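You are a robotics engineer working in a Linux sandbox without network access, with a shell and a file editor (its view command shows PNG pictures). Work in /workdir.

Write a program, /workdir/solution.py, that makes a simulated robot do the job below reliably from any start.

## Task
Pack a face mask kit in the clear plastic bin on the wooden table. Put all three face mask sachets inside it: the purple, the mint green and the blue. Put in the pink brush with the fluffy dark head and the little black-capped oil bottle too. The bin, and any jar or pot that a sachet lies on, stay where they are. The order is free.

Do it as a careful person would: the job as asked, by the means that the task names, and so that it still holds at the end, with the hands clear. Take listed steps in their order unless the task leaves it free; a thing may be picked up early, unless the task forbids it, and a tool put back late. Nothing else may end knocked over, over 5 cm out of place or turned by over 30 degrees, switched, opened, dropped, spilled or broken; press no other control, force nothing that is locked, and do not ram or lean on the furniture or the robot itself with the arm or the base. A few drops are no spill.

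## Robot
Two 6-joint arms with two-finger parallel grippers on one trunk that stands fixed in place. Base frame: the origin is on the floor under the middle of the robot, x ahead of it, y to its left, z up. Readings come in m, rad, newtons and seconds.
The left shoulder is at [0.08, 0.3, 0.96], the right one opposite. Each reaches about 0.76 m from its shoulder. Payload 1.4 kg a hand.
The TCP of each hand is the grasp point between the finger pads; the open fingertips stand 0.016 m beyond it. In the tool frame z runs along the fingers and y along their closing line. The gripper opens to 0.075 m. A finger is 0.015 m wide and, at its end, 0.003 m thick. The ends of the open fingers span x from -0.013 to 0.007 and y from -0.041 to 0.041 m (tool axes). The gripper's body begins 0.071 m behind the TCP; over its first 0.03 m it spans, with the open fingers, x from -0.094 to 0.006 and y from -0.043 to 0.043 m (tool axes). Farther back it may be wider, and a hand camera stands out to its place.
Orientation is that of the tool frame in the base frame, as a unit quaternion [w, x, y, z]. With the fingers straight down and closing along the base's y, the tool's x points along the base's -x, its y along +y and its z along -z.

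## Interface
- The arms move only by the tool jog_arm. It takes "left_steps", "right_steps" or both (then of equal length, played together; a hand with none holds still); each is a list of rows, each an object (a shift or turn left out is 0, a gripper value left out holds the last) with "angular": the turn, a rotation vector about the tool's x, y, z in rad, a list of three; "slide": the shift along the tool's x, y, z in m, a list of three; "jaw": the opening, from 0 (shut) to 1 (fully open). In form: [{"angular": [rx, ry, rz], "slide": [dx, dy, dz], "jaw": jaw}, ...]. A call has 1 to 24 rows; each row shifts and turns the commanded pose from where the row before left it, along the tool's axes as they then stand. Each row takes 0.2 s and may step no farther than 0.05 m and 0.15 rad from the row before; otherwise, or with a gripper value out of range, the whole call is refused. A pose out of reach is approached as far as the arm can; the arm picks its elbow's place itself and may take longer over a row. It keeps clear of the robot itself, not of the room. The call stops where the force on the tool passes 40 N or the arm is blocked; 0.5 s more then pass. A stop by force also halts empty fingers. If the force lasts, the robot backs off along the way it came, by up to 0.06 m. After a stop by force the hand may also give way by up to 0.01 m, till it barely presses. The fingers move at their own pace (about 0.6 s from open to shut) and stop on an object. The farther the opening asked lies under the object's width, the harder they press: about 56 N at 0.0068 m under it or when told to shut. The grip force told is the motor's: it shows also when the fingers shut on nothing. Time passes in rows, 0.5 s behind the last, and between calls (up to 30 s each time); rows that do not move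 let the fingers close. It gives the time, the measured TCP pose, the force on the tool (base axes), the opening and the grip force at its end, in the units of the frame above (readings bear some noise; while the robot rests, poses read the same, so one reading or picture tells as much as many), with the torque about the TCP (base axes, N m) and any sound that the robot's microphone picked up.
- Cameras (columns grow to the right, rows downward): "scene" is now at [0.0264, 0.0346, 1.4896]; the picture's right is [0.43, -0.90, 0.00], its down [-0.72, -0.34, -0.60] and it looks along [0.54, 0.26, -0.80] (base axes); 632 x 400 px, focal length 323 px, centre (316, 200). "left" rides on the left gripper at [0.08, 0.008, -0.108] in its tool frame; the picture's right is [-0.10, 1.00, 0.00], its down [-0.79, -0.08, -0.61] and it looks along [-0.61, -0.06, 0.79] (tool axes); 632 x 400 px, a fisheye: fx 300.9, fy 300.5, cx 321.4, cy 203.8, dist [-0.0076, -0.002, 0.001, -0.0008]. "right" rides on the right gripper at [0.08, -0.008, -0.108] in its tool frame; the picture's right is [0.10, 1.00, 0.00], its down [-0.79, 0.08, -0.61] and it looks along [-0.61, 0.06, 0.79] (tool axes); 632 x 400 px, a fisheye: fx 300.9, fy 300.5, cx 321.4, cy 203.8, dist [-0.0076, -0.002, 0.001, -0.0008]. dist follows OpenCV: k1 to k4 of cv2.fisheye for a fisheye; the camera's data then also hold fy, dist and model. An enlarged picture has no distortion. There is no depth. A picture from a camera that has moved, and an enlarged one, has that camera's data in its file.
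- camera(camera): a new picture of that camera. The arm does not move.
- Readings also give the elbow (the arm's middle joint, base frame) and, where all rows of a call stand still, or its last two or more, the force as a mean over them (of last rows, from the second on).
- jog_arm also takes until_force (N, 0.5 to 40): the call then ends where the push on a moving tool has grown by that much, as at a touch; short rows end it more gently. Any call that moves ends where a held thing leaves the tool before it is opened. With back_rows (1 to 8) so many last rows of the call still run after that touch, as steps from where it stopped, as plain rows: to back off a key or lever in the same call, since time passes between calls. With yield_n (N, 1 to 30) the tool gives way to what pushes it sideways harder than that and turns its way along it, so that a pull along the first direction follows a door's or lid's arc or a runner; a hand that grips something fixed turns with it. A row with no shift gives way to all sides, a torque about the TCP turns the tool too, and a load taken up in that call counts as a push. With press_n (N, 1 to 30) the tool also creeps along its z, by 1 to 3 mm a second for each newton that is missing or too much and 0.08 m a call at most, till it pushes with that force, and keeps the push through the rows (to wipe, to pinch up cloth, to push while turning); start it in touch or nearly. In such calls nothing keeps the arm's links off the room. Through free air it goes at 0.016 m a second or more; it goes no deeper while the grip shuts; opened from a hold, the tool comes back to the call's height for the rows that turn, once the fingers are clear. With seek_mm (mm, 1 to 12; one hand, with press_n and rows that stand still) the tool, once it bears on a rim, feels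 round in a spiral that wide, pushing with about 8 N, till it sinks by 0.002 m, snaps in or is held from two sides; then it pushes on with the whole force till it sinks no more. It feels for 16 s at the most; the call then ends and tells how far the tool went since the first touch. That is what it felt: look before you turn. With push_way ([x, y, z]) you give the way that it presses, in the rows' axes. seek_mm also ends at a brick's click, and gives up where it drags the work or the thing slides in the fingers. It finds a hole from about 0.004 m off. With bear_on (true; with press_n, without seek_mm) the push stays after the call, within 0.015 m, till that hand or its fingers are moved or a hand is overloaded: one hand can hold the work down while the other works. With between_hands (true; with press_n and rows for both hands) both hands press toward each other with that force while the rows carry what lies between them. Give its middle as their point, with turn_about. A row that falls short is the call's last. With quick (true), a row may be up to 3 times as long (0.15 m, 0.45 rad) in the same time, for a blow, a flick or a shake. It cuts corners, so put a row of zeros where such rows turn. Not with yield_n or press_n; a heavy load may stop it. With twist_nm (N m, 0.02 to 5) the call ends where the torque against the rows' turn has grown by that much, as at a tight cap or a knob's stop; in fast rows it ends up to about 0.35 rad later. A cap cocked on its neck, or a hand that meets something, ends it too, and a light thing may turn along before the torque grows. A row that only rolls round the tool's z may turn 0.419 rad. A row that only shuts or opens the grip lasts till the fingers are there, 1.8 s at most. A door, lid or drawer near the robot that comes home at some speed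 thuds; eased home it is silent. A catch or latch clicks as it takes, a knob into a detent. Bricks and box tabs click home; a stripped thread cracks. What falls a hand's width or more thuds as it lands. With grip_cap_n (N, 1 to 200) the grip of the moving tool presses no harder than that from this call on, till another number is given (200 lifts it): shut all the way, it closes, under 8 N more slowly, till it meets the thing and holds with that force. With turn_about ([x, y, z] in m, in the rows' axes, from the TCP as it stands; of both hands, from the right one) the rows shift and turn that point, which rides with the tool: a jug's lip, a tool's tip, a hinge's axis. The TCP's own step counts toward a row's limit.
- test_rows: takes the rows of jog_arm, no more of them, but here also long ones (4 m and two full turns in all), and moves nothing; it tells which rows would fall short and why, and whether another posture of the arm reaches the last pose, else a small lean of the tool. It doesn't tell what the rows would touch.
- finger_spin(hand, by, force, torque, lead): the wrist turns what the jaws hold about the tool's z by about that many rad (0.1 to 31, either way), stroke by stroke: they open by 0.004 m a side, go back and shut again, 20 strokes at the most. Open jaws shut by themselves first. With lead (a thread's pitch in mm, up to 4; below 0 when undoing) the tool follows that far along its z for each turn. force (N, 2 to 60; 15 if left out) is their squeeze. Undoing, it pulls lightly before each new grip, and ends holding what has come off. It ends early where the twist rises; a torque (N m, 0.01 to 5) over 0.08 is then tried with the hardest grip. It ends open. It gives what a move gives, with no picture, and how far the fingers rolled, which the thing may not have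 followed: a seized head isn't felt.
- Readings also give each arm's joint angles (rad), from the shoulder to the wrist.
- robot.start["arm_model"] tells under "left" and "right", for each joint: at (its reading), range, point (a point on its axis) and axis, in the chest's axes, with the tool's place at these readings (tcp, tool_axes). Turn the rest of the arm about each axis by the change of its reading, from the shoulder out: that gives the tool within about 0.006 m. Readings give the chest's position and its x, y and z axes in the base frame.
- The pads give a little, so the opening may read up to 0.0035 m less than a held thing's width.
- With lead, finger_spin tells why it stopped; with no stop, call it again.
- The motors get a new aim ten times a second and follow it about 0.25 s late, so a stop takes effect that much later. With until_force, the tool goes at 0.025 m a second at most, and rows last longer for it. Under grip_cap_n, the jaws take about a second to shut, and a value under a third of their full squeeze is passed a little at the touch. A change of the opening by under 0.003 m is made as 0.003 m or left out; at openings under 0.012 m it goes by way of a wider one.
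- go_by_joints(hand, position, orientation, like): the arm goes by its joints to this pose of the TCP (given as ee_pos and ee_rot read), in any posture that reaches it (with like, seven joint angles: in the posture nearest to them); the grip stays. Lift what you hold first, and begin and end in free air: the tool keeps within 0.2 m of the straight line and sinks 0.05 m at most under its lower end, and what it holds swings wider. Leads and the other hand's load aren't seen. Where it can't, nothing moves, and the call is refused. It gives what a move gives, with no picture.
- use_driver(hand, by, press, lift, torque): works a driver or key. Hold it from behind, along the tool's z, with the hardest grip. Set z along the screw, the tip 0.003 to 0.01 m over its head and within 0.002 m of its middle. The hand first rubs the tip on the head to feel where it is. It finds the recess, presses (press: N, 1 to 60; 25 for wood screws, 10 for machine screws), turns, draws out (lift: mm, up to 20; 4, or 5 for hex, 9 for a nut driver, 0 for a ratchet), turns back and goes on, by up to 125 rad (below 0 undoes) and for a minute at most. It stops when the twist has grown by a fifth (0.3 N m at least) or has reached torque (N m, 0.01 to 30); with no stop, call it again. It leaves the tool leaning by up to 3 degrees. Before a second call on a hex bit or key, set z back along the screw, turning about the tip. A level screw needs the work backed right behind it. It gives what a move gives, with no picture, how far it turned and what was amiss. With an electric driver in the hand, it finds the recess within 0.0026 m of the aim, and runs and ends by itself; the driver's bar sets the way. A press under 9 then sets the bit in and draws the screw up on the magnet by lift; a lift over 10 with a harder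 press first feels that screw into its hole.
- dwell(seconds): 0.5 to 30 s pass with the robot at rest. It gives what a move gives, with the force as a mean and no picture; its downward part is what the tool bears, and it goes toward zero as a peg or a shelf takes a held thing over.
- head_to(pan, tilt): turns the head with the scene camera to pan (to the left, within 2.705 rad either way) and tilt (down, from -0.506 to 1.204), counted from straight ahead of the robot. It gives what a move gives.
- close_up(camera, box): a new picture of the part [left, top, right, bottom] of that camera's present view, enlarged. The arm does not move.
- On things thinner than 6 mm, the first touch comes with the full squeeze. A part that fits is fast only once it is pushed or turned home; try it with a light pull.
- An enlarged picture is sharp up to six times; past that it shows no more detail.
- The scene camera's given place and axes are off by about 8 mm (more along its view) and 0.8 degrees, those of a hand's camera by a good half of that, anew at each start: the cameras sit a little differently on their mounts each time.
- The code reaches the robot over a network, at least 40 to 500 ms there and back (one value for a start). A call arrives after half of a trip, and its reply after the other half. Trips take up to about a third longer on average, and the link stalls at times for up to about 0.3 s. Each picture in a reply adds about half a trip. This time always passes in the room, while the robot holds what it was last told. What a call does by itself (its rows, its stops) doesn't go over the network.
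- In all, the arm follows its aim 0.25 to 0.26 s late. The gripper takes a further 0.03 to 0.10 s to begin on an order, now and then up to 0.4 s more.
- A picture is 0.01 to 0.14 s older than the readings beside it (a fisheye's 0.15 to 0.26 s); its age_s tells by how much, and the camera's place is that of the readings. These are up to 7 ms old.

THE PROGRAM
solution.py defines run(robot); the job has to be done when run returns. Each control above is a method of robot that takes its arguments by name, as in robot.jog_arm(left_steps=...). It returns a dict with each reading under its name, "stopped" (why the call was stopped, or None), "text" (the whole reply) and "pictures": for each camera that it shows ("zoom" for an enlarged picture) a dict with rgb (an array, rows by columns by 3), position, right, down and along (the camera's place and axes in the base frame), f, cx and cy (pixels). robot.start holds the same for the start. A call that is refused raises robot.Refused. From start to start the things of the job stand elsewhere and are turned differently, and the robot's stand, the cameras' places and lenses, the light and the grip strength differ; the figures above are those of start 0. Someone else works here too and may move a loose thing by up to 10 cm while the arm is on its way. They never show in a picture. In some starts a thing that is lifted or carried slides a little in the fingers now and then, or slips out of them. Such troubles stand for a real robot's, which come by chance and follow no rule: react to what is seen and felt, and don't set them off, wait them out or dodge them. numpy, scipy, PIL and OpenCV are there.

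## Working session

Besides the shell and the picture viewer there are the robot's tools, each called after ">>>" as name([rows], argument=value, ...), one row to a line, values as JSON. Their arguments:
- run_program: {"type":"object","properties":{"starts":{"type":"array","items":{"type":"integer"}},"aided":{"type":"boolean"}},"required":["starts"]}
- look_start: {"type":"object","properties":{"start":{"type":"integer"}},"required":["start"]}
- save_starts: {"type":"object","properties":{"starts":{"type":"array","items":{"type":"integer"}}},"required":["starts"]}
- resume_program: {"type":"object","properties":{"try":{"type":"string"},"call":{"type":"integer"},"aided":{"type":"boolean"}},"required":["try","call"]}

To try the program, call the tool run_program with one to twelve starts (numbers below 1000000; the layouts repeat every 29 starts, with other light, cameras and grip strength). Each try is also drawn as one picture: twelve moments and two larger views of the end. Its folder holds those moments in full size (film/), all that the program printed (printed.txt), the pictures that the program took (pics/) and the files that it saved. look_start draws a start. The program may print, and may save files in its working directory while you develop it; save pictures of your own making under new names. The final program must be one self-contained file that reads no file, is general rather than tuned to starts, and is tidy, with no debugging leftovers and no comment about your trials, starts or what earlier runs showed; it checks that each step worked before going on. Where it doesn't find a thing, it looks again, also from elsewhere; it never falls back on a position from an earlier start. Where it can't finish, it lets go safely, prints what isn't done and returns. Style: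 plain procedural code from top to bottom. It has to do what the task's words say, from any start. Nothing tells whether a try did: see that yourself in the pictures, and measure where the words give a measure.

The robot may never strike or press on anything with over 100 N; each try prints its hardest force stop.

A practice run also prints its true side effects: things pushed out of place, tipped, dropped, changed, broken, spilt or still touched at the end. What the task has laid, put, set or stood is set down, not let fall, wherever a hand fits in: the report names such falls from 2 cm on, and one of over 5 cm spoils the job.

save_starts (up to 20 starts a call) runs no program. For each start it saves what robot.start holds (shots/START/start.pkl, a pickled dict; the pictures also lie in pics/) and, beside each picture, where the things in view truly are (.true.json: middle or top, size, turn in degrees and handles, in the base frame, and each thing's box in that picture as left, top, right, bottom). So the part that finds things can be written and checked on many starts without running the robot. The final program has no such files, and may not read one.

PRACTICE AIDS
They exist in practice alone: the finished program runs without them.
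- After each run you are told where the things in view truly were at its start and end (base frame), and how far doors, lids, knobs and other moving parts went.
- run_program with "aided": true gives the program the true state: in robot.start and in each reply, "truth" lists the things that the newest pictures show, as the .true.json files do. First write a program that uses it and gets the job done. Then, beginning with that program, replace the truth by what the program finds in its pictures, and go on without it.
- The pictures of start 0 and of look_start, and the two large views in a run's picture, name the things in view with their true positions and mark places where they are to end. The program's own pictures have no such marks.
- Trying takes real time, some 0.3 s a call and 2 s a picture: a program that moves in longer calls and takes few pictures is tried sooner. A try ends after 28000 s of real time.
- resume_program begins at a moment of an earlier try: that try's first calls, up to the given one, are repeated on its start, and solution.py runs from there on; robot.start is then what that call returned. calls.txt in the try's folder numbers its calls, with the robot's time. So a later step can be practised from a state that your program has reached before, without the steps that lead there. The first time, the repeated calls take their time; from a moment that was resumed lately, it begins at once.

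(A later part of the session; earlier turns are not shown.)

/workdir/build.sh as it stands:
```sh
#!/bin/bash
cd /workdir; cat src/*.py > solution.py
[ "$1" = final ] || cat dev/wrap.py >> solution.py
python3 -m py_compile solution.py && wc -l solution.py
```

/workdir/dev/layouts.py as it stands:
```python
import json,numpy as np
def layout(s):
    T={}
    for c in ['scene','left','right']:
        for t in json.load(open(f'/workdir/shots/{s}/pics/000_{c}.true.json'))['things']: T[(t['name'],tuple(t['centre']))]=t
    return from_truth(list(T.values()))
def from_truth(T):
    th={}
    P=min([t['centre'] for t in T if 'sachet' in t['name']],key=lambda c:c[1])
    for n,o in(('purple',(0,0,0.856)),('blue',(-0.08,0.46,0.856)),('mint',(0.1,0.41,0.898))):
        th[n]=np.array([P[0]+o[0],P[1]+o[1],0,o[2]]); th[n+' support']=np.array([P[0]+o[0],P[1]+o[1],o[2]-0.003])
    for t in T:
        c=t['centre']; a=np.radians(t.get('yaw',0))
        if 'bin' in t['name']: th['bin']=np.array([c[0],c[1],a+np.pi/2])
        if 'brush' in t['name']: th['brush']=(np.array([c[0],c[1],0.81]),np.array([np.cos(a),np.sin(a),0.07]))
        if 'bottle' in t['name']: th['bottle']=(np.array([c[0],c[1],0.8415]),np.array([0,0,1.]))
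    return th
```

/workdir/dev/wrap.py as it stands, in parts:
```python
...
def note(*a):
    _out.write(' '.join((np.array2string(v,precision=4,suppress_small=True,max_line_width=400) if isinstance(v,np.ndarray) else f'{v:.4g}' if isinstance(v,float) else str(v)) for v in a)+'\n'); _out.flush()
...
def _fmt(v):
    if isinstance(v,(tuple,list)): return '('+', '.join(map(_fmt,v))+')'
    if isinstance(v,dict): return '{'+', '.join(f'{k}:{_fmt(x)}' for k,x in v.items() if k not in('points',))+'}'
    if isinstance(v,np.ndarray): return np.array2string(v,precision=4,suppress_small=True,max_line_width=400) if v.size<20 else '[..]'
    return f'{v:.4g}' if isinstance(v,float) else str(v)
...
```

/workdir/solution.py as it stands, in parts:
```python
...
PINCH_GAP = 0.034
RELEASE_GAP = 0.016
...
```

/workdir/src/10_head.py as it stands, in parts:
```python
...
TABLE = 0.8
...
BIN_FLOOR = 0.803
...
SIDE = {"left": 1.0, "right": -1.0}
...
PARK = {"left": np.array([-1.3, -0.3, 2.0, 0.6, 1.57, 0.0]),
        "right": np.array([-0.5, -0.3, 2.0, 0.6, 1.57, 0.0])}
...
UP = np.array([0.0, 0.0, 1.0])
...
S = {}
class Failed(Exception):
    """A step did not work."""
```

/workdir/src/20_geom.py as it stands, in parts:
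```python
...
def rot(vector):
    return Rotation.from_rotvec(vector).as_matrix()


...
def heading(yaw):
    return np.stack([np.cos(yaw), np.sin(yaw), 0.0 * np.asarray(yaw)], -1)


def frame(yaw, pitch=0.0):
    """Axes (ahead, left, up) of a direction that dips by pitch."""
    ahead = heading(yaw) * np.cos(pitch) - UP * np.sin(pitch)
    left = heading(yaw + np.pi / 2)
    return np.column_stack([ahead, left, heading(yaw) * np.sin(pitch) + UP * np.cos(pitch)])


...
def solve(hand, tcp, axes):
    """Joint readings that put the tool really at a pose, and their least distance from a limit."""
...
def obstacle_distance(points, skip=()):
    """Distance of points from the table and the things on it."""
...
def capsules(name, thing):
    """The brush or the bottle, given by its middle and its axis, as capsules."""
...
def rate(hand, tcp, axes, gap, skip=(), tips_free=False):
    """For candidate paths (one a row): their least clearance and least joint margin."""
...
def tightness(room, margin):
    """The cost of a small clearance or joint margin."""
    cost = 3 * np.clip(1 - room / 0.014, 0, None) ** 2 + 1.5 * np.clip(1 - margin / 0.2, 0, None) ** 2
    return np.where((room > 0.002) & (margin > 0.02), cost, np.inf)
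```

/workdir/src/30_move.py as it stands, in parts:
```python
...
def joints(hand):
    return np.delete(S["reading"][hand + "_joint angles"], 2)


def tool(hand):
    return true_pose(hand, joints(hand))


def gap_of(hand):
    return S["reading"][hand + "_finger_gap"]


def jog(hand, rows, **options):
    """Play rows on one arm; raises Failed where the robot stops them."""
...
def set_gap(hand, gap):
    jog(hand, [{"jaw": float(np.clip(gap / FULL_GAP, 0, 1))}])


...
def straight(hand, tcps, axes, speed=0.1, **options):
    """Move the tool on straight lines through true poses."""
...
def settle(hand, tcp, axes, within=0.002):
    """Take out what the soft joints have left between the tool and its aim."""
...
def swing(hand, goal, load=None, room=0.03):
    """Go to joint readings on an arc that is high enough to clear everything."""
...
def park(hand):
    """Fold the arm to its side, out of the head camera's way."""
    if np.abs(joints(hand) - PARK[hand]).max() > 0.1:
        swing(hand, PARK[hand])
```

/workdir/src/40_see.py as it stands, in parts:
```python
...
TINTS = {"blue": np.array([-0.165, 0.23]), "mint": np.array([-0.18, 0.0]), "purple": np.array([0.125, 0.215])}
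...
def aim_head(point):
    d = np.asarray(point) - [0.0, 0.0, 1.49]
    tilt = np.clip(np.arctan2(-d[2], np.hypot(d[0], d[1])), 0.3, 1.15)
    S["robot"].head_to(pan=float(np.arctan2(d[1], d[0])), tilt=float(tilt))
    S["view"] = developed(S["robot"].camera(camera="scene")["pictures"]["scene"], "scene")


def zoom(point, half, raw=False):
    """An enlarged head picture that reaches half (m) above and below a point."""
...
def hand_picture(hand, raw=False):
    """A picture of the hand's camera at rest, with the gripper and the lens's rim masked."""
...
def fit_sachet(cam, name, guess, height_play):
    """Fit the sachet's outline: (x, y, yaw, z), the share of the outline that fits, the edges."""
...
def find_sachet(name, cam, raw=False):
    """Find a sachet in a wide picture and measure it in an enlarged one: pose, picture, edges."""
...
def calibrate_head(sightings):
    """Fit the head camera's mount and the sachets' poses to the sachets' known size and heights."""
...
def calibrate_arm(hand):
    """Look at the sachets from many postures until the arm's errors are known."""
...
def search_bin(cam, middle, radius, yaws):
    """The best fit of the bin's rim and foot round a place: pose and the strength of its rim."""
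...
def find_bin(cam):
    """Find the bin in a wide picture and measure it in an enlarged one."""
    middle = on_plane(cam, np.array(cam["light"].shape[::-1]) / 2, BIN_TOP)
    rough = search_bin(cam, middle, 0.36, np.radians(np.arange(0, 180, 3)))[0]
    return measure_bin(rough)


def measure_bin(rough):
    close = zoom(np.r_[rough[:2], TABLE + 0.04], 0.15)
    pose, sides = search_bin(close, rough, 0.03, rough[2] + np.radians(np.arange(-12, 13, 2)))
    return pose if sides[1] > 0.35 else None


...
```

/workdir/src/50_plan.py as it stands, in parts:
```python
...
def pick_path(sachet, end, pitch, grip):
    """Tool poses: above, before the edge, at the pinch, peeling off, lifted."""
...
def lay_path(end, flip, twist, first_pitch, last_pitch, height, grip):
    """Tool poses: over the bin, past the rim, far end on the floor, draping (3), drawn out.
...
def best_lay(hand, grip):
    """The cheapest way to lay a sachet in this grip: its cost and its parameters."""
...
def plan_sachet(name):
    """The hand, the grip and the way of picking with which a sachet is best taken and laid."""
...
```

```bash
cd /workdir && cat > src/60_solids.py <<'E'
# ---------------------------------------------------------------- planning for the brush and the bottle

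TAKE_GAP = {"brush": 0.045, "bottle": 0.062}
LEAVE_GAP = {"brush": 0.028, "bottle": 0.046}
TAKE_HEIGHT = {"brush": 0.0175, "bottle": 0.04}     # of the TCP over what the thing rests on
CARRY = 0.125


def top_grip(yaw, lean, sign):
    """Tool axes that point down, lean towards a heading and close across it."""
    z = heading(yaw) * np.sin(lean) - UP * np.cos(lean)
    y = sign * heading(yaw + np.pi / 2)
    return np.column_stack([np.cross(y, z), y, z])


def column_path(name, spot, axes):
    """Tool poses from high over a spot on a surface down to the height of the grip."""
    tcp = spot + (TAKE_HEIGHT[name] + np.array([[CARRY], [0.06], [0.025], [0.0]])) * UP
    return tcp, np.array([axes] * len(tcp))


def best_of(hand, name, ways, gap):
    """Of ways (spot, axes, effort) to reach down: the least cost and that way."""
    tcp, axes = map(np.array, zip(*[column_path(name, *way[:2]) for way in ways]))
    cost = tightness(*rate(hand, tcp, axes, gap, (name,), tips_free=True)) + [way[2] for way in ways]
    return cost.min(), ways[cost.argmin()]


def best_take(hand, name, grip):
    middle, axis = S["things"][name]
    yaws = [np.arctan2(axis[1], axis[0])] if name == "brush" else np.radians(np.arange(0, 360, 15))
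    ways = [(np.r_[middle[:2], TABLE], top_grip(yaw, *grip), 0.0) for yaw in yaws]
    return best_of(hand, name, ways, TAKE_GAP[name])


def best_set_down(hand, name, grip):
    """The cheapest free place and turn for the brush or the bottle on the sachets in the bin."""
    x, y, yaw = S["things"]["bin"]
    rest = np.array([x, y, BIN_FLOOR + 0.0035 * sum(other in TINTS for other in S["packed"])])
    ways = []
    if name == "brush":
        for side, end, roll in itertools.product((1, -1), (0, np.pi), (0, 0.3, -0.3, 0.55, -0.55)):
            axes = rot(roll * heading(yaw)) @ top_grip(yaw + end, *grip)
            ways.append((rest + 0.026 * side * heading(yaw + np.pi / 2), axes, 2 * abs(roll)))
    else:
        for u, v in itertools.product((-0.035, 0.0, 0.035), (-0.026, 0.026)):
            spot = rest + frame(yaw) @ [u, v, 0]
            if obstacle_distance(spot + 0.02 * UP, (name,)) > 0.019:
                ways += [(spot, top_grip(turn, *grip), 3 * abs(u)) for turn in yaw + np.radians(np.arange(0, 360, 30))]
    return best_of(hand, name, ways, LEAVE_GAP[name]) if ways else (np.inf, None)


def plan_solid(name):
    """The hand and the grip (lean, sign) with which the brush or the bottle is best taken and set down."""
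    leans = [0, 15, -15, 30, -30, 42, -42] if name == "brush" else [0, 15, 30, 42]
    best = (np.inf, None, None)
    for lean, sign, hand in itertools.product(np.radians(leans), (1, -1), SIDE):
        cost = 1.5 * abs(lean)
        if cost < best[0]:
            cost += best_take(hand, name, (lean, sign))[0]
        if cost < best[0]:
            cost += best_set_down(hand, name, (lean, sign))[0]
        if cost < best[0]:
            best = (cost, hand, (lean, sign))
    return best


E
cat > src/70_job.py <<'E'
# ---------------------------------------------------------------- the job

SACHET_SQUEEZE = 5.0
SOLID_SQUEEZE = 40.0


def shut(hand, squeeze):
    jog(hand, [{"jaw": 0.0}, {}, {}, {}], grip_cap_n=squeeze)


def check_hold(hand, least):
    if gap_of(hand) < least:
        raise Failed("the fingers are empty")


def pack_sachet(name):
    cost, hand, grip, pick = plan_sachet(name)
    if hand is None:
        raise Failed("no way to take it was found")
    set_gap(hand, PINCH_GAP)
    tcp, axes = pick_path(S["things"][name], *pick, grip)
    swing(hand, solve(hand, tcp[0], axes[0])[0])
    sachet, share, _ = fit_sachet(hand_picture(hand), name, S["things"][name], 1e-4)
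    if share < 0.45 or np.linalg.norm((sachet - S["things"][name])[:3] * [1, 1, 0.08]) > 0.012:
        raise Failed("it has moved")
    tcp, axes = pick_path(sachet, *pick, grip)
    straight(hand, tcp[1], axes[1])
    settle(hand, tcp[1], axes[1], 0.004)
    hand_picture(hand)
    straight(hand, tcp[2], axes[2], 0.05)
    settle(hand, tcp[2], axes[2], 0.003)
    shut(hand, SACHET_SQUEEZE)
    check_hold(hand, 0.0007)
    at, turned = tool(hand)
    level = frame(sachet[2] + pick[0], pick[1])
    grip = (np.arctan2(*(level.T @ turned[:, 2])[1::-1]), grip[1], (at[:2] - sachet[:2]) @ level[:2, 1])
    del S["things"][name]
    straight(hand, tcp[3:], axes[3:], 0.07)
    check_hold(hand, 0.0007)
    held(hand, name, grip)
    hand_picture(hand)
    load = {"name": name, "grip": grip}
    way = best_lay(hand, grip)[1]
    note('way', _fmt(way))
    tcp, axes = lay_path(*way, grip)
    swing(hand, solve(hand, tcp[0], axes[0])[0], load)
    settle(hand, tcp[0], axes[0], 0.003)
    check_hold(hand, 0.0007)
    held(hand, name, grip)
    search_bin(hand_picture(hand), S["things"]["bin"], 0.03, S["things"]["bin"][2] + np.radians(np.arange(-12, 13, 2)))
    straight(hand, tcp[1], axes[1], 0.06)
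    held(hand, name, grip)
    straight(hand, tcp[2], axes[2], 0.06)
    held(hand, name, grip)
    hand_picture(hand)
    straight(hand, tcp[3:6], axes[3:6], 0.06)
    settle(hand, tcp[5], axes[5], 0.004)
    held(hand, name, grip)
    set_gap(hand, RELEASE_GAP)
    straight(hand, tcp[6], axes[6], 0.05)
    S["packed"].append(name)
    straight(hand, tcp[6] + 0.06 * UP, axes[6])
    park(hand)


def pack_solid(name):
    cost, hand, grip = plan_solid(name)
    if hand is None:
        raise Failed("no way to take it was found")
    set_gap(hand, TAKE_GAP[name])
    tcp, axes = column_path(name, *best_take(hand, name, grip)[1][:2])
    swing(hand, solve(hand, tcp[0], axes[0])[0])
    seen = (see_brush if name == "brush" else see_bottle)(hand_picture(hand))
    if seen is None or np.linalg.norm(seen[0] - S["things"][name][0]) > 0.015:
        raise Failed("it has moved")
    S["things"][name] = seen
    if name == "brush":
        tcp, axes = column_path(name, *best_take(hand, name, grip)[1][:2])
    else:
        tcp, axes = column_path(name, np.r_[seen[0][:2], TABLE], axes[0])
    near = 2 if name == "brush" else 1
    straight(hand, tcp[near], axes[near], 0.08)
    settle(hand, tcp[near], axes[near])
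    hand_picture(hand)
    straight(hand, tcp[3], axes[3], 0.05)
    settle(hand, tcp[3], axes[3])
    shut(hand, SOLID_SQUEEZE)
    check_hold(hand, 0.008)
    middle, axis = S["things"].pop(name)
    at, turned = tool(hand)
    offset = (middle - at) @ turned * [1, 0, 1]
    straight(hand, tcp[0], axes[0], 0.08)
    check_hold(hand, 0.008)
    held(hand, name, offset)
    hand_picture(hand)
    points = np.array([a + t * (b - a) - r * UP for a, b, r in capsules(name, (middle, axis)) for t in (0, 0.5, 1)])
    spot, down, _ = best_set_down(hand, name, grip)[1]
    tcp, axes = column_path(name, spot, down)
    tcp += (middle[2] - TABLE - TAKE_HEIGHT[name]) * UP - down @ offset
    swing(hand, solve(hand, tcp[0], axes[0])[0], {"name": name, "points": (points - at) @ turned})
    settle(hand, tcp[0], axes[0], 0.003)
    check_hold(hand, 0.008)
    held(hand, name, offset)
    search_bin(hand_picture(hand), S["things"]["bin"], 0.03, S["things"]["bin"][2] + np.radians(np.arange(-12, 13, 2)))
    straight(hand, tcp[2], axes[2], 0.07)
    settle(hand, tcp[2], axes[2], 0.003)
    straight(hand, tcp[3], axes[3], 0.04)
    settle(hand, tcp[3], axes[3], 0.003)
    held(hand, name, offset)
    set_gap(hand, LEAVE_GAP[name])
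    straight(hand, tcp[0], axes[0], 0.07)
    S["packed"].append(name)
    S["things"][name] = (tcp[3] + down @ offset, down @ turned.T @ axis)
    park(hand)


def look_for(name):
    middle = np.mean([S["home"][other][:2] for other in TINTS], 0)
    wide = zoom(np.r_[middle[0] - 0.1, middle[1], TABLE], 0.3)
    if name in TINTS:
        found = find_sachet(name, wide)
        return None if found is None else found[0]
    see = see_brush if name == "brush" else see_bottle
    rough = see(wide)
    return None if rough is None else see(zoom(rough[0], 0.12))


def run(robot):
    S.clear()
    S.update(robot=robot, reading=robot.start, things={}, packed=[], cast={}, head_fix=np.zeros(6), calibrated=set(),
             arm_fix={hand: np.zeros(15) for hand in SIDE}, views={hand: [] for hand in SIDE})
    for hand in SIDE:
        tcp, axes = tool(hand)
        straight(hand, tcp + 0.09 * UP, axes, 0.2)
        park(hand)
    aim_head([0.52, 0.12, TABLE])
    calibrate_head({name: find_sachet(name, S["view"], raw=True) for name in TINTS})
    S["home"] = dict(S["things"])
    note('things', _fmt(S["things"]))
    middle = np.mean([S["things"][name][:2] for name in TINTS], 0)
    wide = zoom(np.r_[middle[0] - 0.1, middle[1], TABLE], 0.28)
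    S["things"]["bin"] = find_bin(wide)
    for name, see in (("brush", see_brush), ("bottle", see_bottle)):
        rough = see(wide)
        S["things"][name] = see(zoom(rough[0], 0.12))
    for hand in ("right", "left"):
        calibrate_arm(hand)
        park(hand)
    for name in list(TINTS) + ["brush", "bottle"]:
        for attempt in range(3):
            try:
                (pack_sachet if name in TINTS else pack_solid)(name)
            except Failed as failure:
                note('FAILED', S["robot"].n, name, failure)
                for hand in SIDE:
                    if np.abs(joints(hand) - PARK[hand]).max() > 0.2:
                        hand_picture(hand)
                        set_gap(hand, max(gap_of(hand) + 0.01, 0.03))
                        tcp, axes = tool(hand)
                        if tcp[2] < 0.95:
                            straight(hand, tcp + 0.07 * UP - 0.03 * axes[:, 2], axes)
                        park(hand)
            found = measure_bin(S["things"]["bin"])
            if found is None:
                found = find_bin(zoom(np.r_[middle[0] - 0.1, middle[1], TABLE], 0.28))
            if found is not None:
                S["things"]["bin"] = found
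            if name in S["packed"]:
                break
            found = look_for(name)
            if found is None or (name in TINTS and found[3] < 0.83):
                break
            S["things"][name] = found
            if name in TINTS:
                found[3] = S["home"][name][3]
                S["things"][name + " support"] = found[[0, 1, 3]] - 0.003 * UP
    print("not packed:", [name for name in list(TINTS) + ["brush", "bottle"] if name not in S["packed"]])
E
cat >> dev/wrap.py <<'E'

def held(hand,name,grip):
    p,A=tool(hand); key={'brush':'brush','bottle':'bottle'}.get(name,'sachet')
    c=[t for t in S['reading'].get('truth',[]) if key in t['name'] and np.linalg.norm(np.array(t['centre'])-p)<0.13]
    if c:
        t=max(c,key=lambda t:t['centre'][2])
        note(f'#{S["robot"].n} held',name,_fmt(grip),'tcp',p,'gap',gap_of(hand),'rel',(np.array(t['centre'])-p)@A,t['centre'],t.get('corners',(t.get('yaw'),t.get('tilt'))))
    else: note(f'#{S["robot"].n} held',name,'no truth',gap_of(hand))
E
cat > t11.py <<'E'
import glob,time,sys
for f in sorted(glob.glob('src/*.py')): exec(open(f).read())
exec(open('dev/layouts.py').read())
for s in range(29):
    S.update(things=layout(s),packed=list(TINTS),arm_fix={h:np.zeros(15) for h in SIDE}); o=f'{s:2d}'; t=time.time()
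    for n in TINTS: del S['things'][n]
    for n in('brush','bottle'):
        c,h,g=plan_solid(n)
        if h is None: o+=f' | {n} NONE'
        else:
            lc,w=best_set_down(h,n,g); o+=f' | {h[0]} {c:.1f} (set {lc:.1f}) lean{np.degrees(g[0]):.0f} s{g[1]} e{w[2]:.2f}'
            if n=='brush': S['things'][n]=(w[0]+0.01*UP,np.cross(w[1][:,1],UP)*g[1])
        S['packed'].append(n)
    print(o,'%.1fs'%(time.time()-t),flush=True)
E
python3 t11.py; ./build.sh
```

```text
 0 | l 1.0 (set 0.6) lean15 s1 e0.60 | l 0.4 (set 0.0) lean15 s1 e0.00 0.1s
 1 | l 1.9 (set 1.5) lean15 s1 e1.10 | l 1.2 (set 0.1) lean42 s1 e0.00 0.4s
 2 | l 1.0 (set 0.6) lean-15 s-1 e0.60 | r 0.4 (set 0.0) lean15 s1 e0.00 0.2s
 3 | l 1.0 (set 0.6) lean-15 s-1 e0.60 | l 0.8 (set 0.0) lean30 s1 e0.00 0.2s
 4 | l 1.9 (set 1.5) lean15 s1 e1.10 | l 0.8 (set 0.0) lean30 s1 e0.00 0.3s
 5 | l 1.6 (set 0.9) lean-30 s-1 e0.60 | l 0.9 (set 0.6) lean15 s1 e0.11 0.3s
 6 | l 1.0 (set 0.6) lean15 s1 e0.60 | r 0.9 (set 0.1) lean30 s1 e0.11 0.3s
 7 | l 0.7 (set 0.7) lean0 s1 e0.00 | l 0.4 (set 0.0) lean15 s1 e0.00 0.2s
 8 | l 1.6 (set 0.9) lean-30 s-1 e0.60 | l 1.2 (set 0.4) lean30 s1 e0.00 0.2s
 9 | l 1.6 (set 0.9) lean30 s1 e0.60 | l 1.3 (set 0.2) lean42 s1 e0.11 0.4s
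10 | l 1.0 (set 0.6) lean15 s1 e0.60 | r 0.9 (set 0.1) lean30 s1 e0.11 0.3s
11 | l 1.1 (set 0.7) lean0 s-1 e0.00 | l 0.8 (set 0.0) lean30 s1 e0.00 0.1s
12 | l 1.0 (set 0.6) lean15 s1 e0.60 | r 0.9 (set 0.1) lean30 s1 e0.11 0.2s
13 | l 1.9 (set 1.5) lean15 s1 e1.10 | l 0.8 (set 0.0) lean30 s1 e0.00 0.2s
14 | l 1.9 (set 1.5) lean-15 s-1 e1.10 | l 0.8 (set 0.0) lean30 s1 e0.00 0.2s
15 | l 1.0 (set 0.6) lean15 s1 e0.60 | l 0.6 (set 0.0) lean15 s1 e0.00 0.2s
16 | l 0.7 (set 0.7) lean0 s1 e0.00 | r 0.8 (set 0.0) lean30 s1 e0.00 0.3s
17 | l 0.7 (set 0.7) lean0 s1 e0.00 | r 0.5 (set 0.1) lean15 s1 e0.11 0.3s
18 | l 1.0 (set 1.0) lean0 s1 e0.00 | l 0.8 (set 0.0) lean30 s1 e0.00 0.2s
19 | l 1.8 (set 0.7) lean-42 s-1 e0.60 | r 1.3 (set 0.2) lean42 s1 e0.11 0.2s
20 | l 1.0 (set 0.6) lean-15 s-1 e0.60 | l 0.5 (set 0.1) lean15 s1 e0.11 0.1s
21 | l 1.0 (set 0.6) lean15 s1 e0.60 | l 0.8 (set 0.0) lean30 s1 e0.00 0.2s
22 | l 1.0 (set 0.6) lean15 s1 e0.60 | l 0.5 (set 0.1) lean15 s1 e0.11 0.1s
23 | l 1.6 (set 0.9) lean-30 s-1 e0.60 | l 0.8 (set 0.0) lean30 s1 e0.00 0.2s
24 | l 1.0 (set 0.6) lean15 s1 e0.60 | l 1.2 (set 0.1) lean42 s1 e0.00 0.3s
25 | l 1.7 (set 0.6) lean42 s1 e0.60 | r 0.9 (set 0.1) lean30 s1 e0.00 0.2s
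26 | l 1.0 (set 0.6) lean15 s1 e0.60 | l 0.5 (set 0.1) lean15 s1 e0.00 0.3s
27 | l 1.9 (set 1.5) lean-15 s-1 e1.10 | l 0.8 (set 0.0) lean30 s1 e0.00 0.2s
28 | l 1.0 (set 0.6) lean15 s1 e0.60 | l 0.4 (set 0.0) lean15 s1 e0.00 0.2s
1215 solution.py
```

>>> run_program(starts=[2,3,4,5,7,8,9,10,11,12,15,19], aided=true)

```text
start 2: the program ran to its end; ended at 420 s after 212 calls; force stops 0; side effects: none; picture: runs/016_start2/film.png
truly, at the start (base frame, m): face mask sachet middle [0.56, -0.234, 0.855], turned -90.0 degrees; clear organiser bin middle [0.395, -0.036, 0.837], turned -94.0 degrees; face mask sachet middle [0.66, 0.176, 0.897], turned -90.0 degrees; face mask sachet middle [0.48, 0.226, 0.855], turned -90.0 degrees; makeup brush middle [0.358, 0.131, 0.816], turned -178.0 degrees; oil dropper bottle middle [0.37, -0.204, 0.84], turned -90.0 degrees; lid middle [0.37, -0.204, 0.874], turned -90.0 degrees; lid middle [0.48, 0.226, 0.848], turned -90.0 degrees; face cream jar middle [0.48, 0.226, 0.825], turned -90.0 degrees; lid middle [0.56, -0.234, 0.848], turned -90.0 degrees; clay mask jar middle [0.56, -0.234, 0.825], turned -90.0 degrees; cotton bud pot middle [0.66, 0.176, 0.847], turned -90.0 degrees
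truly, at the end (base frame, m): face mask sachet middle [0.398, -0.036, 0.814]; clear organiser bin middle [0.395, -0.036, 0.837], turned -94.0 degrees; face mask sachet middle [0.398, -0.036, 0.809]; face mask sachet middle [0.397, -0.038, 0.806]; makeup brush middle [0.358, 0.131, 0.816], turned -178.0 degrees; oil dropper bottle middle [0.395, -0.063, 0.854], turned -4.0 degrees; lid middle [0.56, -0.234, 0.848], turned -90.0 degrees; clay mask jar middle [0.56, -0.234, 0.825], turned -90.0 degrees; lid middle [0.395, -0.063, 0.889], turned -4.0 degrees
not packed: ['brush']

start 3: the program ran to its end; ended at 415 s after 204 calls; force stops 0; side effects: none; picture: runs/016_start3/film.png
truly, at the start (base frame, m): face mask sachet middle [0.66, -0.049, 0.855], turned -90.0 degrees; clear organiser bin middle [0.541, 0.164, 0.837], turned -160.0 degrees; face mask sachet middle [0.76, 0.361, 0.897], turned -90.0 degrees; face mask sachet middle [0.58, 0.411, 0.855], turned -90.0 degrees; makeup brush middle [0.464, 0.383, 0.816], turned 124.0 degrees; oil dropper bottle middle [0.47, -0.019, 0.84], turned -90.0 degrees; lid middle [0.58, 0.411, 0.848], turned -90.0 degrees; face cream jar middle [0.58, 0.411, 0.825], turned -90.0 degrees; lid middle [0.47, -0.019, 0.874], turned -90.0 degrees; clay mask jar middle [0.66, -0.049, 0.825], turned -90.0 degrees; cotton bud pot middle [0.76, 0.361, 0.847], turned -90.0 degrees
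truly, at the end (base frame, m): face mask sachet middle [0.556, 0.17, 0.818]; clear organiser bin middle [0.542, 0.164, 0.837], turned -160.0 degrees; face mask sachet middle [0.556, 0.171, 0.818]; face mask sachet middle [0.556, 0.171, 0.818]; makeup brush middle [0.485, 0.151, 0.814], turned 102.0 degrees; oil dropper bottle middle [0.52, 0.11, 0.826], turned 1.0 degrees
truly, parts that move: dial turns from 0 (shut) to 355 (open) degrees: 0 at the start, 0 to 0 on the way, 0 at the end
not packed: []

start 4: the program ran to its end; ended at 469 s after 212 calls; force stops 0; side effects: none; picture: runs/016_start4/film.png
truly, at the start (base frame, m): face mask sachet middle [0.562, -0.18, 0.855], turned -90.0 degrees; clear organiser bin middle [0.538, 0.021, 0.837], turned 167.0 degrees; face mask sachet middle [0.662, 0.23, 0.897], turned -90.0 degrees; face mask sachet middle [0.482, 0.28, 0.855], turned -90.0 degrees; makeup brush middle [0.389, 0.259, 0.816], turned 77.0 degrees; oil dropper bottle middle [0.372, -0.15, 0.84], turned -90.0 degrees; lid middle [0.482, 0.28, 0.848], turned -90.0 degrees; face cream jar middle [0.482, 0.28, 0.825], turned -90.0 degrees; lid middle [0.372, -0.15, 0.874], turned -90.0 degrees; lid middle [0.562, -0.18, 0.848], turned -90.0 degrees; clay mask jar middle [0.562, -0.18, 0.825], turned -90.0 degrees; cotton bud pot middle [0.662, 0.23, 0.848], turned -90.0 degrees
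truly, at the end (base frame, m): face mask sachet middle [0.549, 0.076, 0.825]; clear organiser bin middle [0.538, 0.021, 0.837], turned 167.0 degrees; face mask sachet middle [0.546, 0.068, 0.823]; face mask sachet middle [0.546, 0.068, 0.824]; makeup brush middle [0.563, -0.001, 0.835], turned -125.0 degrees; oil dropper bottle middle [0.513, -0.024, 0.818], turned 142.0 degrees; lid middle [0.557, -0.18, 0.848], turned -90.0 degrees; clay mask jar middle [0.557, -0.18, 0.825], turned -90.0 degrees
not packed: []

start 5: the program ran to its end; ended at 386 s after 213 calls; force stops 0; side effects: none; picture: runs/016_start5/film.png
truly, at the start (base frame, m): face mask sachet middle [0.61, -0.038, 0.855], turned -90.0 degrees; clear organiser bin middle [0.538, 0.151, 0.837], turned 56.0 degrees; face mask sachet middle [0.71, 0.372, 0.897], turned -90.0 degrees; face mask sachet middle [0.53, 0.422, 0.855], turned -90.0 degrees; makeup brush middle [0.44, 0.304, 0.816], turned 180.0 degrees; oil dropper bottle middle [0.42, -0.008, 0.84], turned -90.0 degrees; lid middle [0.53, 0.422, 0.848], turned -90.0 degrees; face cream jar middle [0.53, 0.422, 0.825], turned -90.0 degrees; lid middle [0.42, -0.008, 0.874], turned -90.0 degrees; cotton bud pot middle [0.71, 0.372, 0.847], turned -90.0 degrees; clay mask jar middle [0.61, -0.038, 0.825], turned -90.0 degrees
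truly, at the end (base frame, m): face mask sachet middle [0.541, 0.151, 0.814]; clear organiser bin middle [0.538, 0.151, 0.837], turned 56.0 degrees; face mask sachet middle [0.546, 0.146, 0.81]; face mask sachet middle [0.546, 0.146, 0.806]; makeup brush middle [0.44, 0.304, 0.816], turned 180.0 degrees; oil dropper bottle middle [0.549, 0.174, 0.854], turned -64.0 degrees
not packed: ['brush']

start 7: the program ran to its end; ended at 411 s after 218 calls; force stops 0; side effects: none; picture: runs/016_start7/film.png
truly, at the start (base frame, m): face mask sachet middle [0.56, -0.033, 0.855], turned -90.0 degrees; clear organiser bin middle [0.385, 0.154, 0.837], turned -75.0 degrees; face mask sachet middle [0.66, 0.377, 0.897], turned -90.0 degrees; face mask sachet middle [0.48, 0.427, 0.855], turned -90.0 degrees; makeup brush middle [0.362, 0.464, 0.816], turned -85.0 degrees; oil dropper bottle middle [0.37, -0.003, 0.84], turned -90.0 degrees; cotton bud pot middle [0.66, 0.377, 0.847], turned -90.0 degrees; lid middle [0.37, -0.003, 0.874], turned -90.0 degrees; clay mask jar middle [0.56, -0.033, 0.825], turned -90.0 degrees
truly, at the end (base frame, m): face mask sachet middle [0.386, 0.154, 0.813]; clear organiser bin middle [0.385, 0.154, 0.837], turned -75.0 degrees; face mask sachet middle [0.387, 0.153, 0.809]; face mask sachet middle [0.387, 0.151, 0.806]; makeup brush middle [0.385, 0.121, 0.829], turned 15.0 degrees; oil dropper bottle middle [0.37, -0.003, 0.84], turned -90.0 degrees; lid middle [0.475, 0.427, 0.848], turned -91.0 degrees; face cream jar middle [0.475, 0.427, 0.825], turned -91.0 degrees
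not packed: ['bottle']

start 8: the program crashed; ended at 18 s after 13 calls; force stops 0; side effects: none; picture: runs/016_start8/film.png
truly, at the start (base frame, m): face mask sachet middle [0.61, -0.01, 0.855], turned -90.0 degrees; clear organiser bin middle [0.572, 0.168, 0.837], turned 82.0 degrees; face mask sachet middle [0.71, 0.4, 0.897], turned -90.0 degrees; face mask sachet middle [0.53, 0.45, 0.855], turned -90.0 degrees; makeup brush middle [0.388, 0.387, 0.816], turned 160.0 degrees; oil dropper bottle middle [0.42, 0.02, 0.84], turned -90.0 degrees; face cream jar middle [0.53, 0.45, 0.825], turned -90.0 degrees; lid middle [0.42, 0.02, 0.874], turned -90.0 degrees; cotton bud pot middle [0.71, 0.4, 0.847], turned -90.0 degrees; clay mask jar middle [0.61, -0.01, 0.825], turned -90.0 degrees
truly, at the end (base frame, m): face mask sachet middle [0.61, -0.01, 0.855], turned -90.0 degrees; clear organiser bin middle [0.572, 0.168, 0.837], turned 82.0 degrees; face mask sachet middle [0.71, 0.4, 0.897], turned -90.0 degrees; face mask sachet middle [0.53, 0.45, 0.855], turned -90.0 degrees; makeup brush middle [0.388, 0.387, 0.816], turned 160.0 degrees; oil dropper bottle middle [0.42, 0.02, 0.84], turned -90.0 degrees
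Traceback (most recent call last):
  File "solution.py", line 1203, in run
    try: _run(spy)
         ~~~~^^^^^
  File "solution.py", line 1135, in run
    calibrate_arm(hand)
    ~~~~~~~~~~~~~^^^^^^
  File "solution.py", line 670, in calibrate_arm
    swing(hand, postures.pop(nearest), room=0.04)
    ~~~~~^^^^^^^^^^^^^^^^^^^^^^^^^^^^^^^^^^^^^^^^
  File "solution.py", line 336, in swing
    free = clearance(hand, path, gap)
  File "solution.py", line 221, in clearance
    room = (obstacle_distance(np.concatenate([points, links], -2) + fix[6:9], skip) - radii).min(-1)
            ~~~~~~~~~~~~~~~~~^^^^^^^^^^^^^^^^^^^^^^^^^^^^^^^^^^^^^^^^^^^^^^^^^^^^^^
  File "solution.py", line 190, in obstacle_distance
    d = np.min([segment_distance(points, a, b) - r for a, b, r in capsules(name, thing)], 0)
                                                                  ~~~~~~~~^^^^^^^^^^^^^
  File "solution.py", line 203, in capsules
    middle, axis = thing
    ^^^^^^^^^^^^
TypeError: cannot unpack non-iterable NoneType object

start 9: the program ran to its end; ended at 394 s after 217 calls; force stops 0; side effects: none; picture: runs/016_start9/film.png
truly, at the start (base frame, m): face mask sachet middle [0.61, 0.008, 0.855], turned -90.0 degrees; clear organiser bin middle [0.596, 0.214, 0.837], turned -115.0 degrees; face mask sachet middle [0.71, 0.418, 0.897], turned -90.0 degrees; face mask sachet middle [0.53, 0.468, 0.855], turned -90.0 degrees; makeup brush middle [0.432, 0.463, 0.816], turned 91.0 degrees; oil dropper bottle middle [0.42, 0.038, 0.84], turned -90.0 degrees; face cream jar middle [0.53, 0.468, 0.825], turned -90.0 degrees; lid middle [0.42, 0.038, 0.874], turned -90.0 degrees; cotton bud pot middle [0.71, 0.418, 0.847], turned -90.0 degrees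; clay mask jar middle [0.61, 0.008, 0.825], turned -90.0 degrees
truly, at the end (base frame, m): face mask sachet middle [0.595, 0.217, 0.824]; clear organiser bin middle [0.595, 0.214, 0.837], turned -115.0 degrees; face mask sachet middle [0.596, 0.217, 0.823]; face mask sachet middle [0.595, 0.217, 0.824]; makeup brush middle [0.432, 0.463, 0.816], turned 91.0 degrees; oil dropper bottle middle [0.52, 0.239, 0.819], turned -25.0 degrees
not packed: ['brush']

start 10: the program ran to its end; ended at 416 s after 206 calls; force stops 0; side effects: none; picture: runs/016_start10/film.png
truly, at the start (base frame, m): face mask sachet middle [0.619, -0.18, 0.855], turned -90.0 degrees; clear organiser bin middle [0.481, 0.03, 0.837], turned 118.0 degrees; face mask sachet middle [0.719, 0.23, 0.897], turned -90.0 degrees; face mask sachet middle [0.539, 0.28, 0.855], turned -90.0 degrees; makeup brush middle [0.445, 0.348, 0.816], turned 102.0 degrees; oil dropper bottle middle [0.429, -0.15, 0.84], turned -90.0 degrees; lid middle [0.539, 0.28, 0.848], turned -90.0 degrees; lid middle [0.429, -0.15, 0.874], turned -90.0 degrees; face cream jar middle [0.539, 0.28, 0.825], turned -90.0 degrees; lid middle [0.619, -0.18, 0.848], turned -90.0 degrees; clay mask jar middle [0.619, -0.18, 0.825], turned -90.0 degrees; cotton bud pot middle [0.719, 0.23, 0.848], turned -90.0 degrees
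truly, at the end (base frame, m): face mask sachet middle [0.492, 0.032, 0.818]; clear organiser bin middle [0.48, 0.03, 0.837], turned 118.0 degrees; face mask sachet middle [0.49, 0.037, 0.813]; face mask sachet middle [0.49, 0.036, 0.81]; makeup brush middle [0.496, -0.017, 0.829], turned -153.0 degrees; oil dropper bottle middle [0.405, 0.004, 0.82], turned -170.0 degrees; lid middle [0.619, -0.18, 0.848], turned -90.0 degrees; clay mask jar middle [0.619, -0.18, 0.825], turned -90.0 degrees
truly, parts that move: dial turns from 0 (shut) to 355 (open) degrees: 0 at the start, 0 to 0 on the way, 0 at the end
not packed: []

start 11: the program ran to its end; ended at 380 s after 195 calls; force stops 0; side effects: none; picture: runs/016_start11/film.png
truly, at the start (base frame, m): face mask sachet middle [0.66, -0.018, 0.855], turned -90.0 degrees; clear organiser bin middle [0.469, 0.212, 0.837], turned 176.0 degrees; face mask sachet middle [0.76, 0.392, 0.897], turned -90.0 degrees; face mask sachet middle [0.58, 0.442, 0.855], turned -90.0 degrees; makeup brush middle [0.478, 0.461, 0.816], turned -68.0 degrees; oil dropper bottle middle [0.47, 0.012, 0.84], turned -90.0 degrees; lid middle [0.58, 0.442, 0.848], turned -90.0 degrees; face cream jar middle [0.58, 0.442, 0.825], turned -90.0 degrees; lid middle [0.47, 0.012, 0.874], turned -90.0 degrees; clay mask jar middle [0.66, -0.018, 0.825], turned -90.0 degrees
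truly, at the end (base frame, m): face mask sachet middle [0.47, 0.221, 0.814]; clear organiser bin middle [0.469, 0.212, 0.837], turned 176.0 degrees; face mask sachet middle [0.469, 0.204, 0.809]; face mask sachet middle [0.47, 0.222, 0.806]; makeup brush middle [0.478, 0.461, 0.816], turned -68.0 degrees; oil dropper bottle middle [0.496, 0.213, 0.854], turned -94.0 degrees
truly, parts that move: dial turns from 0 (shut) to 355 (open) degrees: 0 at the start, 0 to 0 on the way, 0 at the end
not packed: ['brush']

start 12: the program ran to its end; ended at 402 s after 207 calls; force stops 0; side effects: none; picture: runs/016_start12/film.png
truly, at the start (base frame, m): face mask sachet middle [0.555, -0.23, 0.855], turned -90.0 degrees; clear organiser bin middle [0.503, 0.049, 0.837], turned 0.0 degrees; face mask sachet middle [0.655, 0.18, 0.897], turned -90.0 degrees; face mask sachet middle [0.475, 0.23, 0.855], turned -90.0 degrees; makeup brush middle [0.403, 0.32, 0.816], turned -5.0 degrees; oil dropper bottle middle [0.365, -0.2, 0.84], turned -90.0 degrees; lid middle [0.365, -0.2, 0.874], turned -90.0 degrees; lid middle [0.475, 0.23, 0.848], turned -90.0 degrees; face cream jar middle [0.475, 0.23, 0.825], turned -90.0 degrees; lid middle [0.555, -0.23, 0.848], turned -90.0 degrees; clay mask jar middle [0.555, -0.23, 0.825], turned -90.0 degrees; cotton bud pot middle [0.655, 0.18, 0.848], turned -90.0 degrees
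truly, at the end (base frame, m): face mask sachet middle [0.508, 0.056, 0.832]; clear organiser bin middle [0.504, 0.049, 0.837], turned 0.0 degrees; face mask sachet middle [0.507, 0.049, 0.84]; face mask sachet middle [0.506, 0.029, 0.819]; makeup brush middle [0.511, 0.091, 0.842], turned -41.0 degrees; oil dropper bottle middle [0.365, -0.2, 0.84], turned -90.0 degrees; lid middle [0.365, -0.2, 0.874], turned -90.0 degrees; lid middle [0.555, -0.23, 0.848], turned -90.0 degrees; clay mask jar middle [0.555, -0.23, 0.825], turned -90.0 degrees
not packed: ['bottle']

start 15: the program ran to its end; ended at 429 s after 210 calls; force stops 0; side effects: none; picture: runs/016_start15/film.png
truly, at the start (base frame, m): face mask sachet middle [0.61, -0.054, 0.855], turned -90.0 degrees; clear organiser bin middle [0.529, 0.195, 0.837], turned 171.0 degrees; face mask sachet middle [0.71, 0.356, 0.897], turned -90.0 degrees; face mask sachet middle [0.53, 0.406, 0.855], turned -90.0 degrees; makeup brush middle [0.45, 0.526, 0.816], turned -2.0 degrees; oil dropper bottle middle [0.42, -0.024, 0.84], turned -90.0 degrees; face cream jar middle [0.53, 0.406, 0.825], turned -90.0 degrees; lid middle [0.42, -0.024, 0.874], turned -90.0 degrees; cotton bud pot middle [0.71, 0.356, 0.847], turned -90.0 degrees; clay mask jar middle [0.61, -0.054, 0.825], turned -90.0 degrees
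truly, at the end (base frame, m): face mask sachet middle [0.523, 0.141, 0.824]; clear organiser bin middle [0.529, 0.195, 0.837], turned 171.0 degrees; face mask sachet middle [0.522, 0.141, 0.824]; face mask sachet middle [0.523, 0.147, 0.823]; makeup brush middle [0.546, 0.204, 0.836], turned 124.0 degrees; oil dropper bottle middle [0.502, 0.21, 0.843], turned -53.0 degrees
truly, parts that move: dial turns from 0 (shut) to 355 (open) degrees: 0 at the start, 0 to 0 on the way, 0 at the end
not packed: []

start 19: the program ran to its end; ended at 444 s after 223 calls; force stops 0; side effects: none; picture: runs/016_start19/film.png
truly, at the start (base frame, m): face mask sachet middle [0.66, -0.281, 0.855], turned -90.0 degrees; clear organiser bin middle [0.576, -0.05, 0.837], turned -109.0 degrees; face mask sachet middle [0.76, 0.129, 0.897], turned -90.0 degrees; face mask sachet middle [0.58, 0.179, 0.855], turned -90.0 degrees; makeup brush middle [0.438, 0.226, 0.816], turned -175.0 degrees; oil dropper bottle middle [0.47, -0.251, 0.84], turned -90.0 degrees; lid middle [0.47, -0.251, 0.874], turned -90.0 degrees; lid middle [0.58, 0.179, 0.848], turned -90.0 degrees; face cream jar middle [0.58, 0.179, 0.825], turned -90.0 degrees; lid middle [0.66, -0.281, 0.848], turned -90.0 degrees; clay mask jar middle [0.66, -0.281, 0.825], turned -90.0 degrees; cotton bud pot middle [0.76, 0.129, 0.847], turned -90.0 degrees
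truly, at the end (base frame, m): face mask sachet middle [0.575, -0.044, 0.814]; clear organiser bin middle [0.576, -0.05, 0.837], turned -109.0 degrees; face mask sachet middle [0.571, -0.048, 0.81]; face mask sachet middle [0.586, -0.053, 0.806]; makeup brush middle [0.438, 0.226, 0.816], turned -175.0 degrees; oil dropper bottle middle [0.47, -0.251, 0.84], turned -90.0 degrees; lid middle [0.47, -0.251, 0.874], turned -90.0 degrees; lid middle [0.66, -0.281, 0.848], turned -90.0 degrees; clay mask jar middle [0.66, -0.281, 0.825], turned -90.0 degrees
not packed: ['brush', 'bottle']
```

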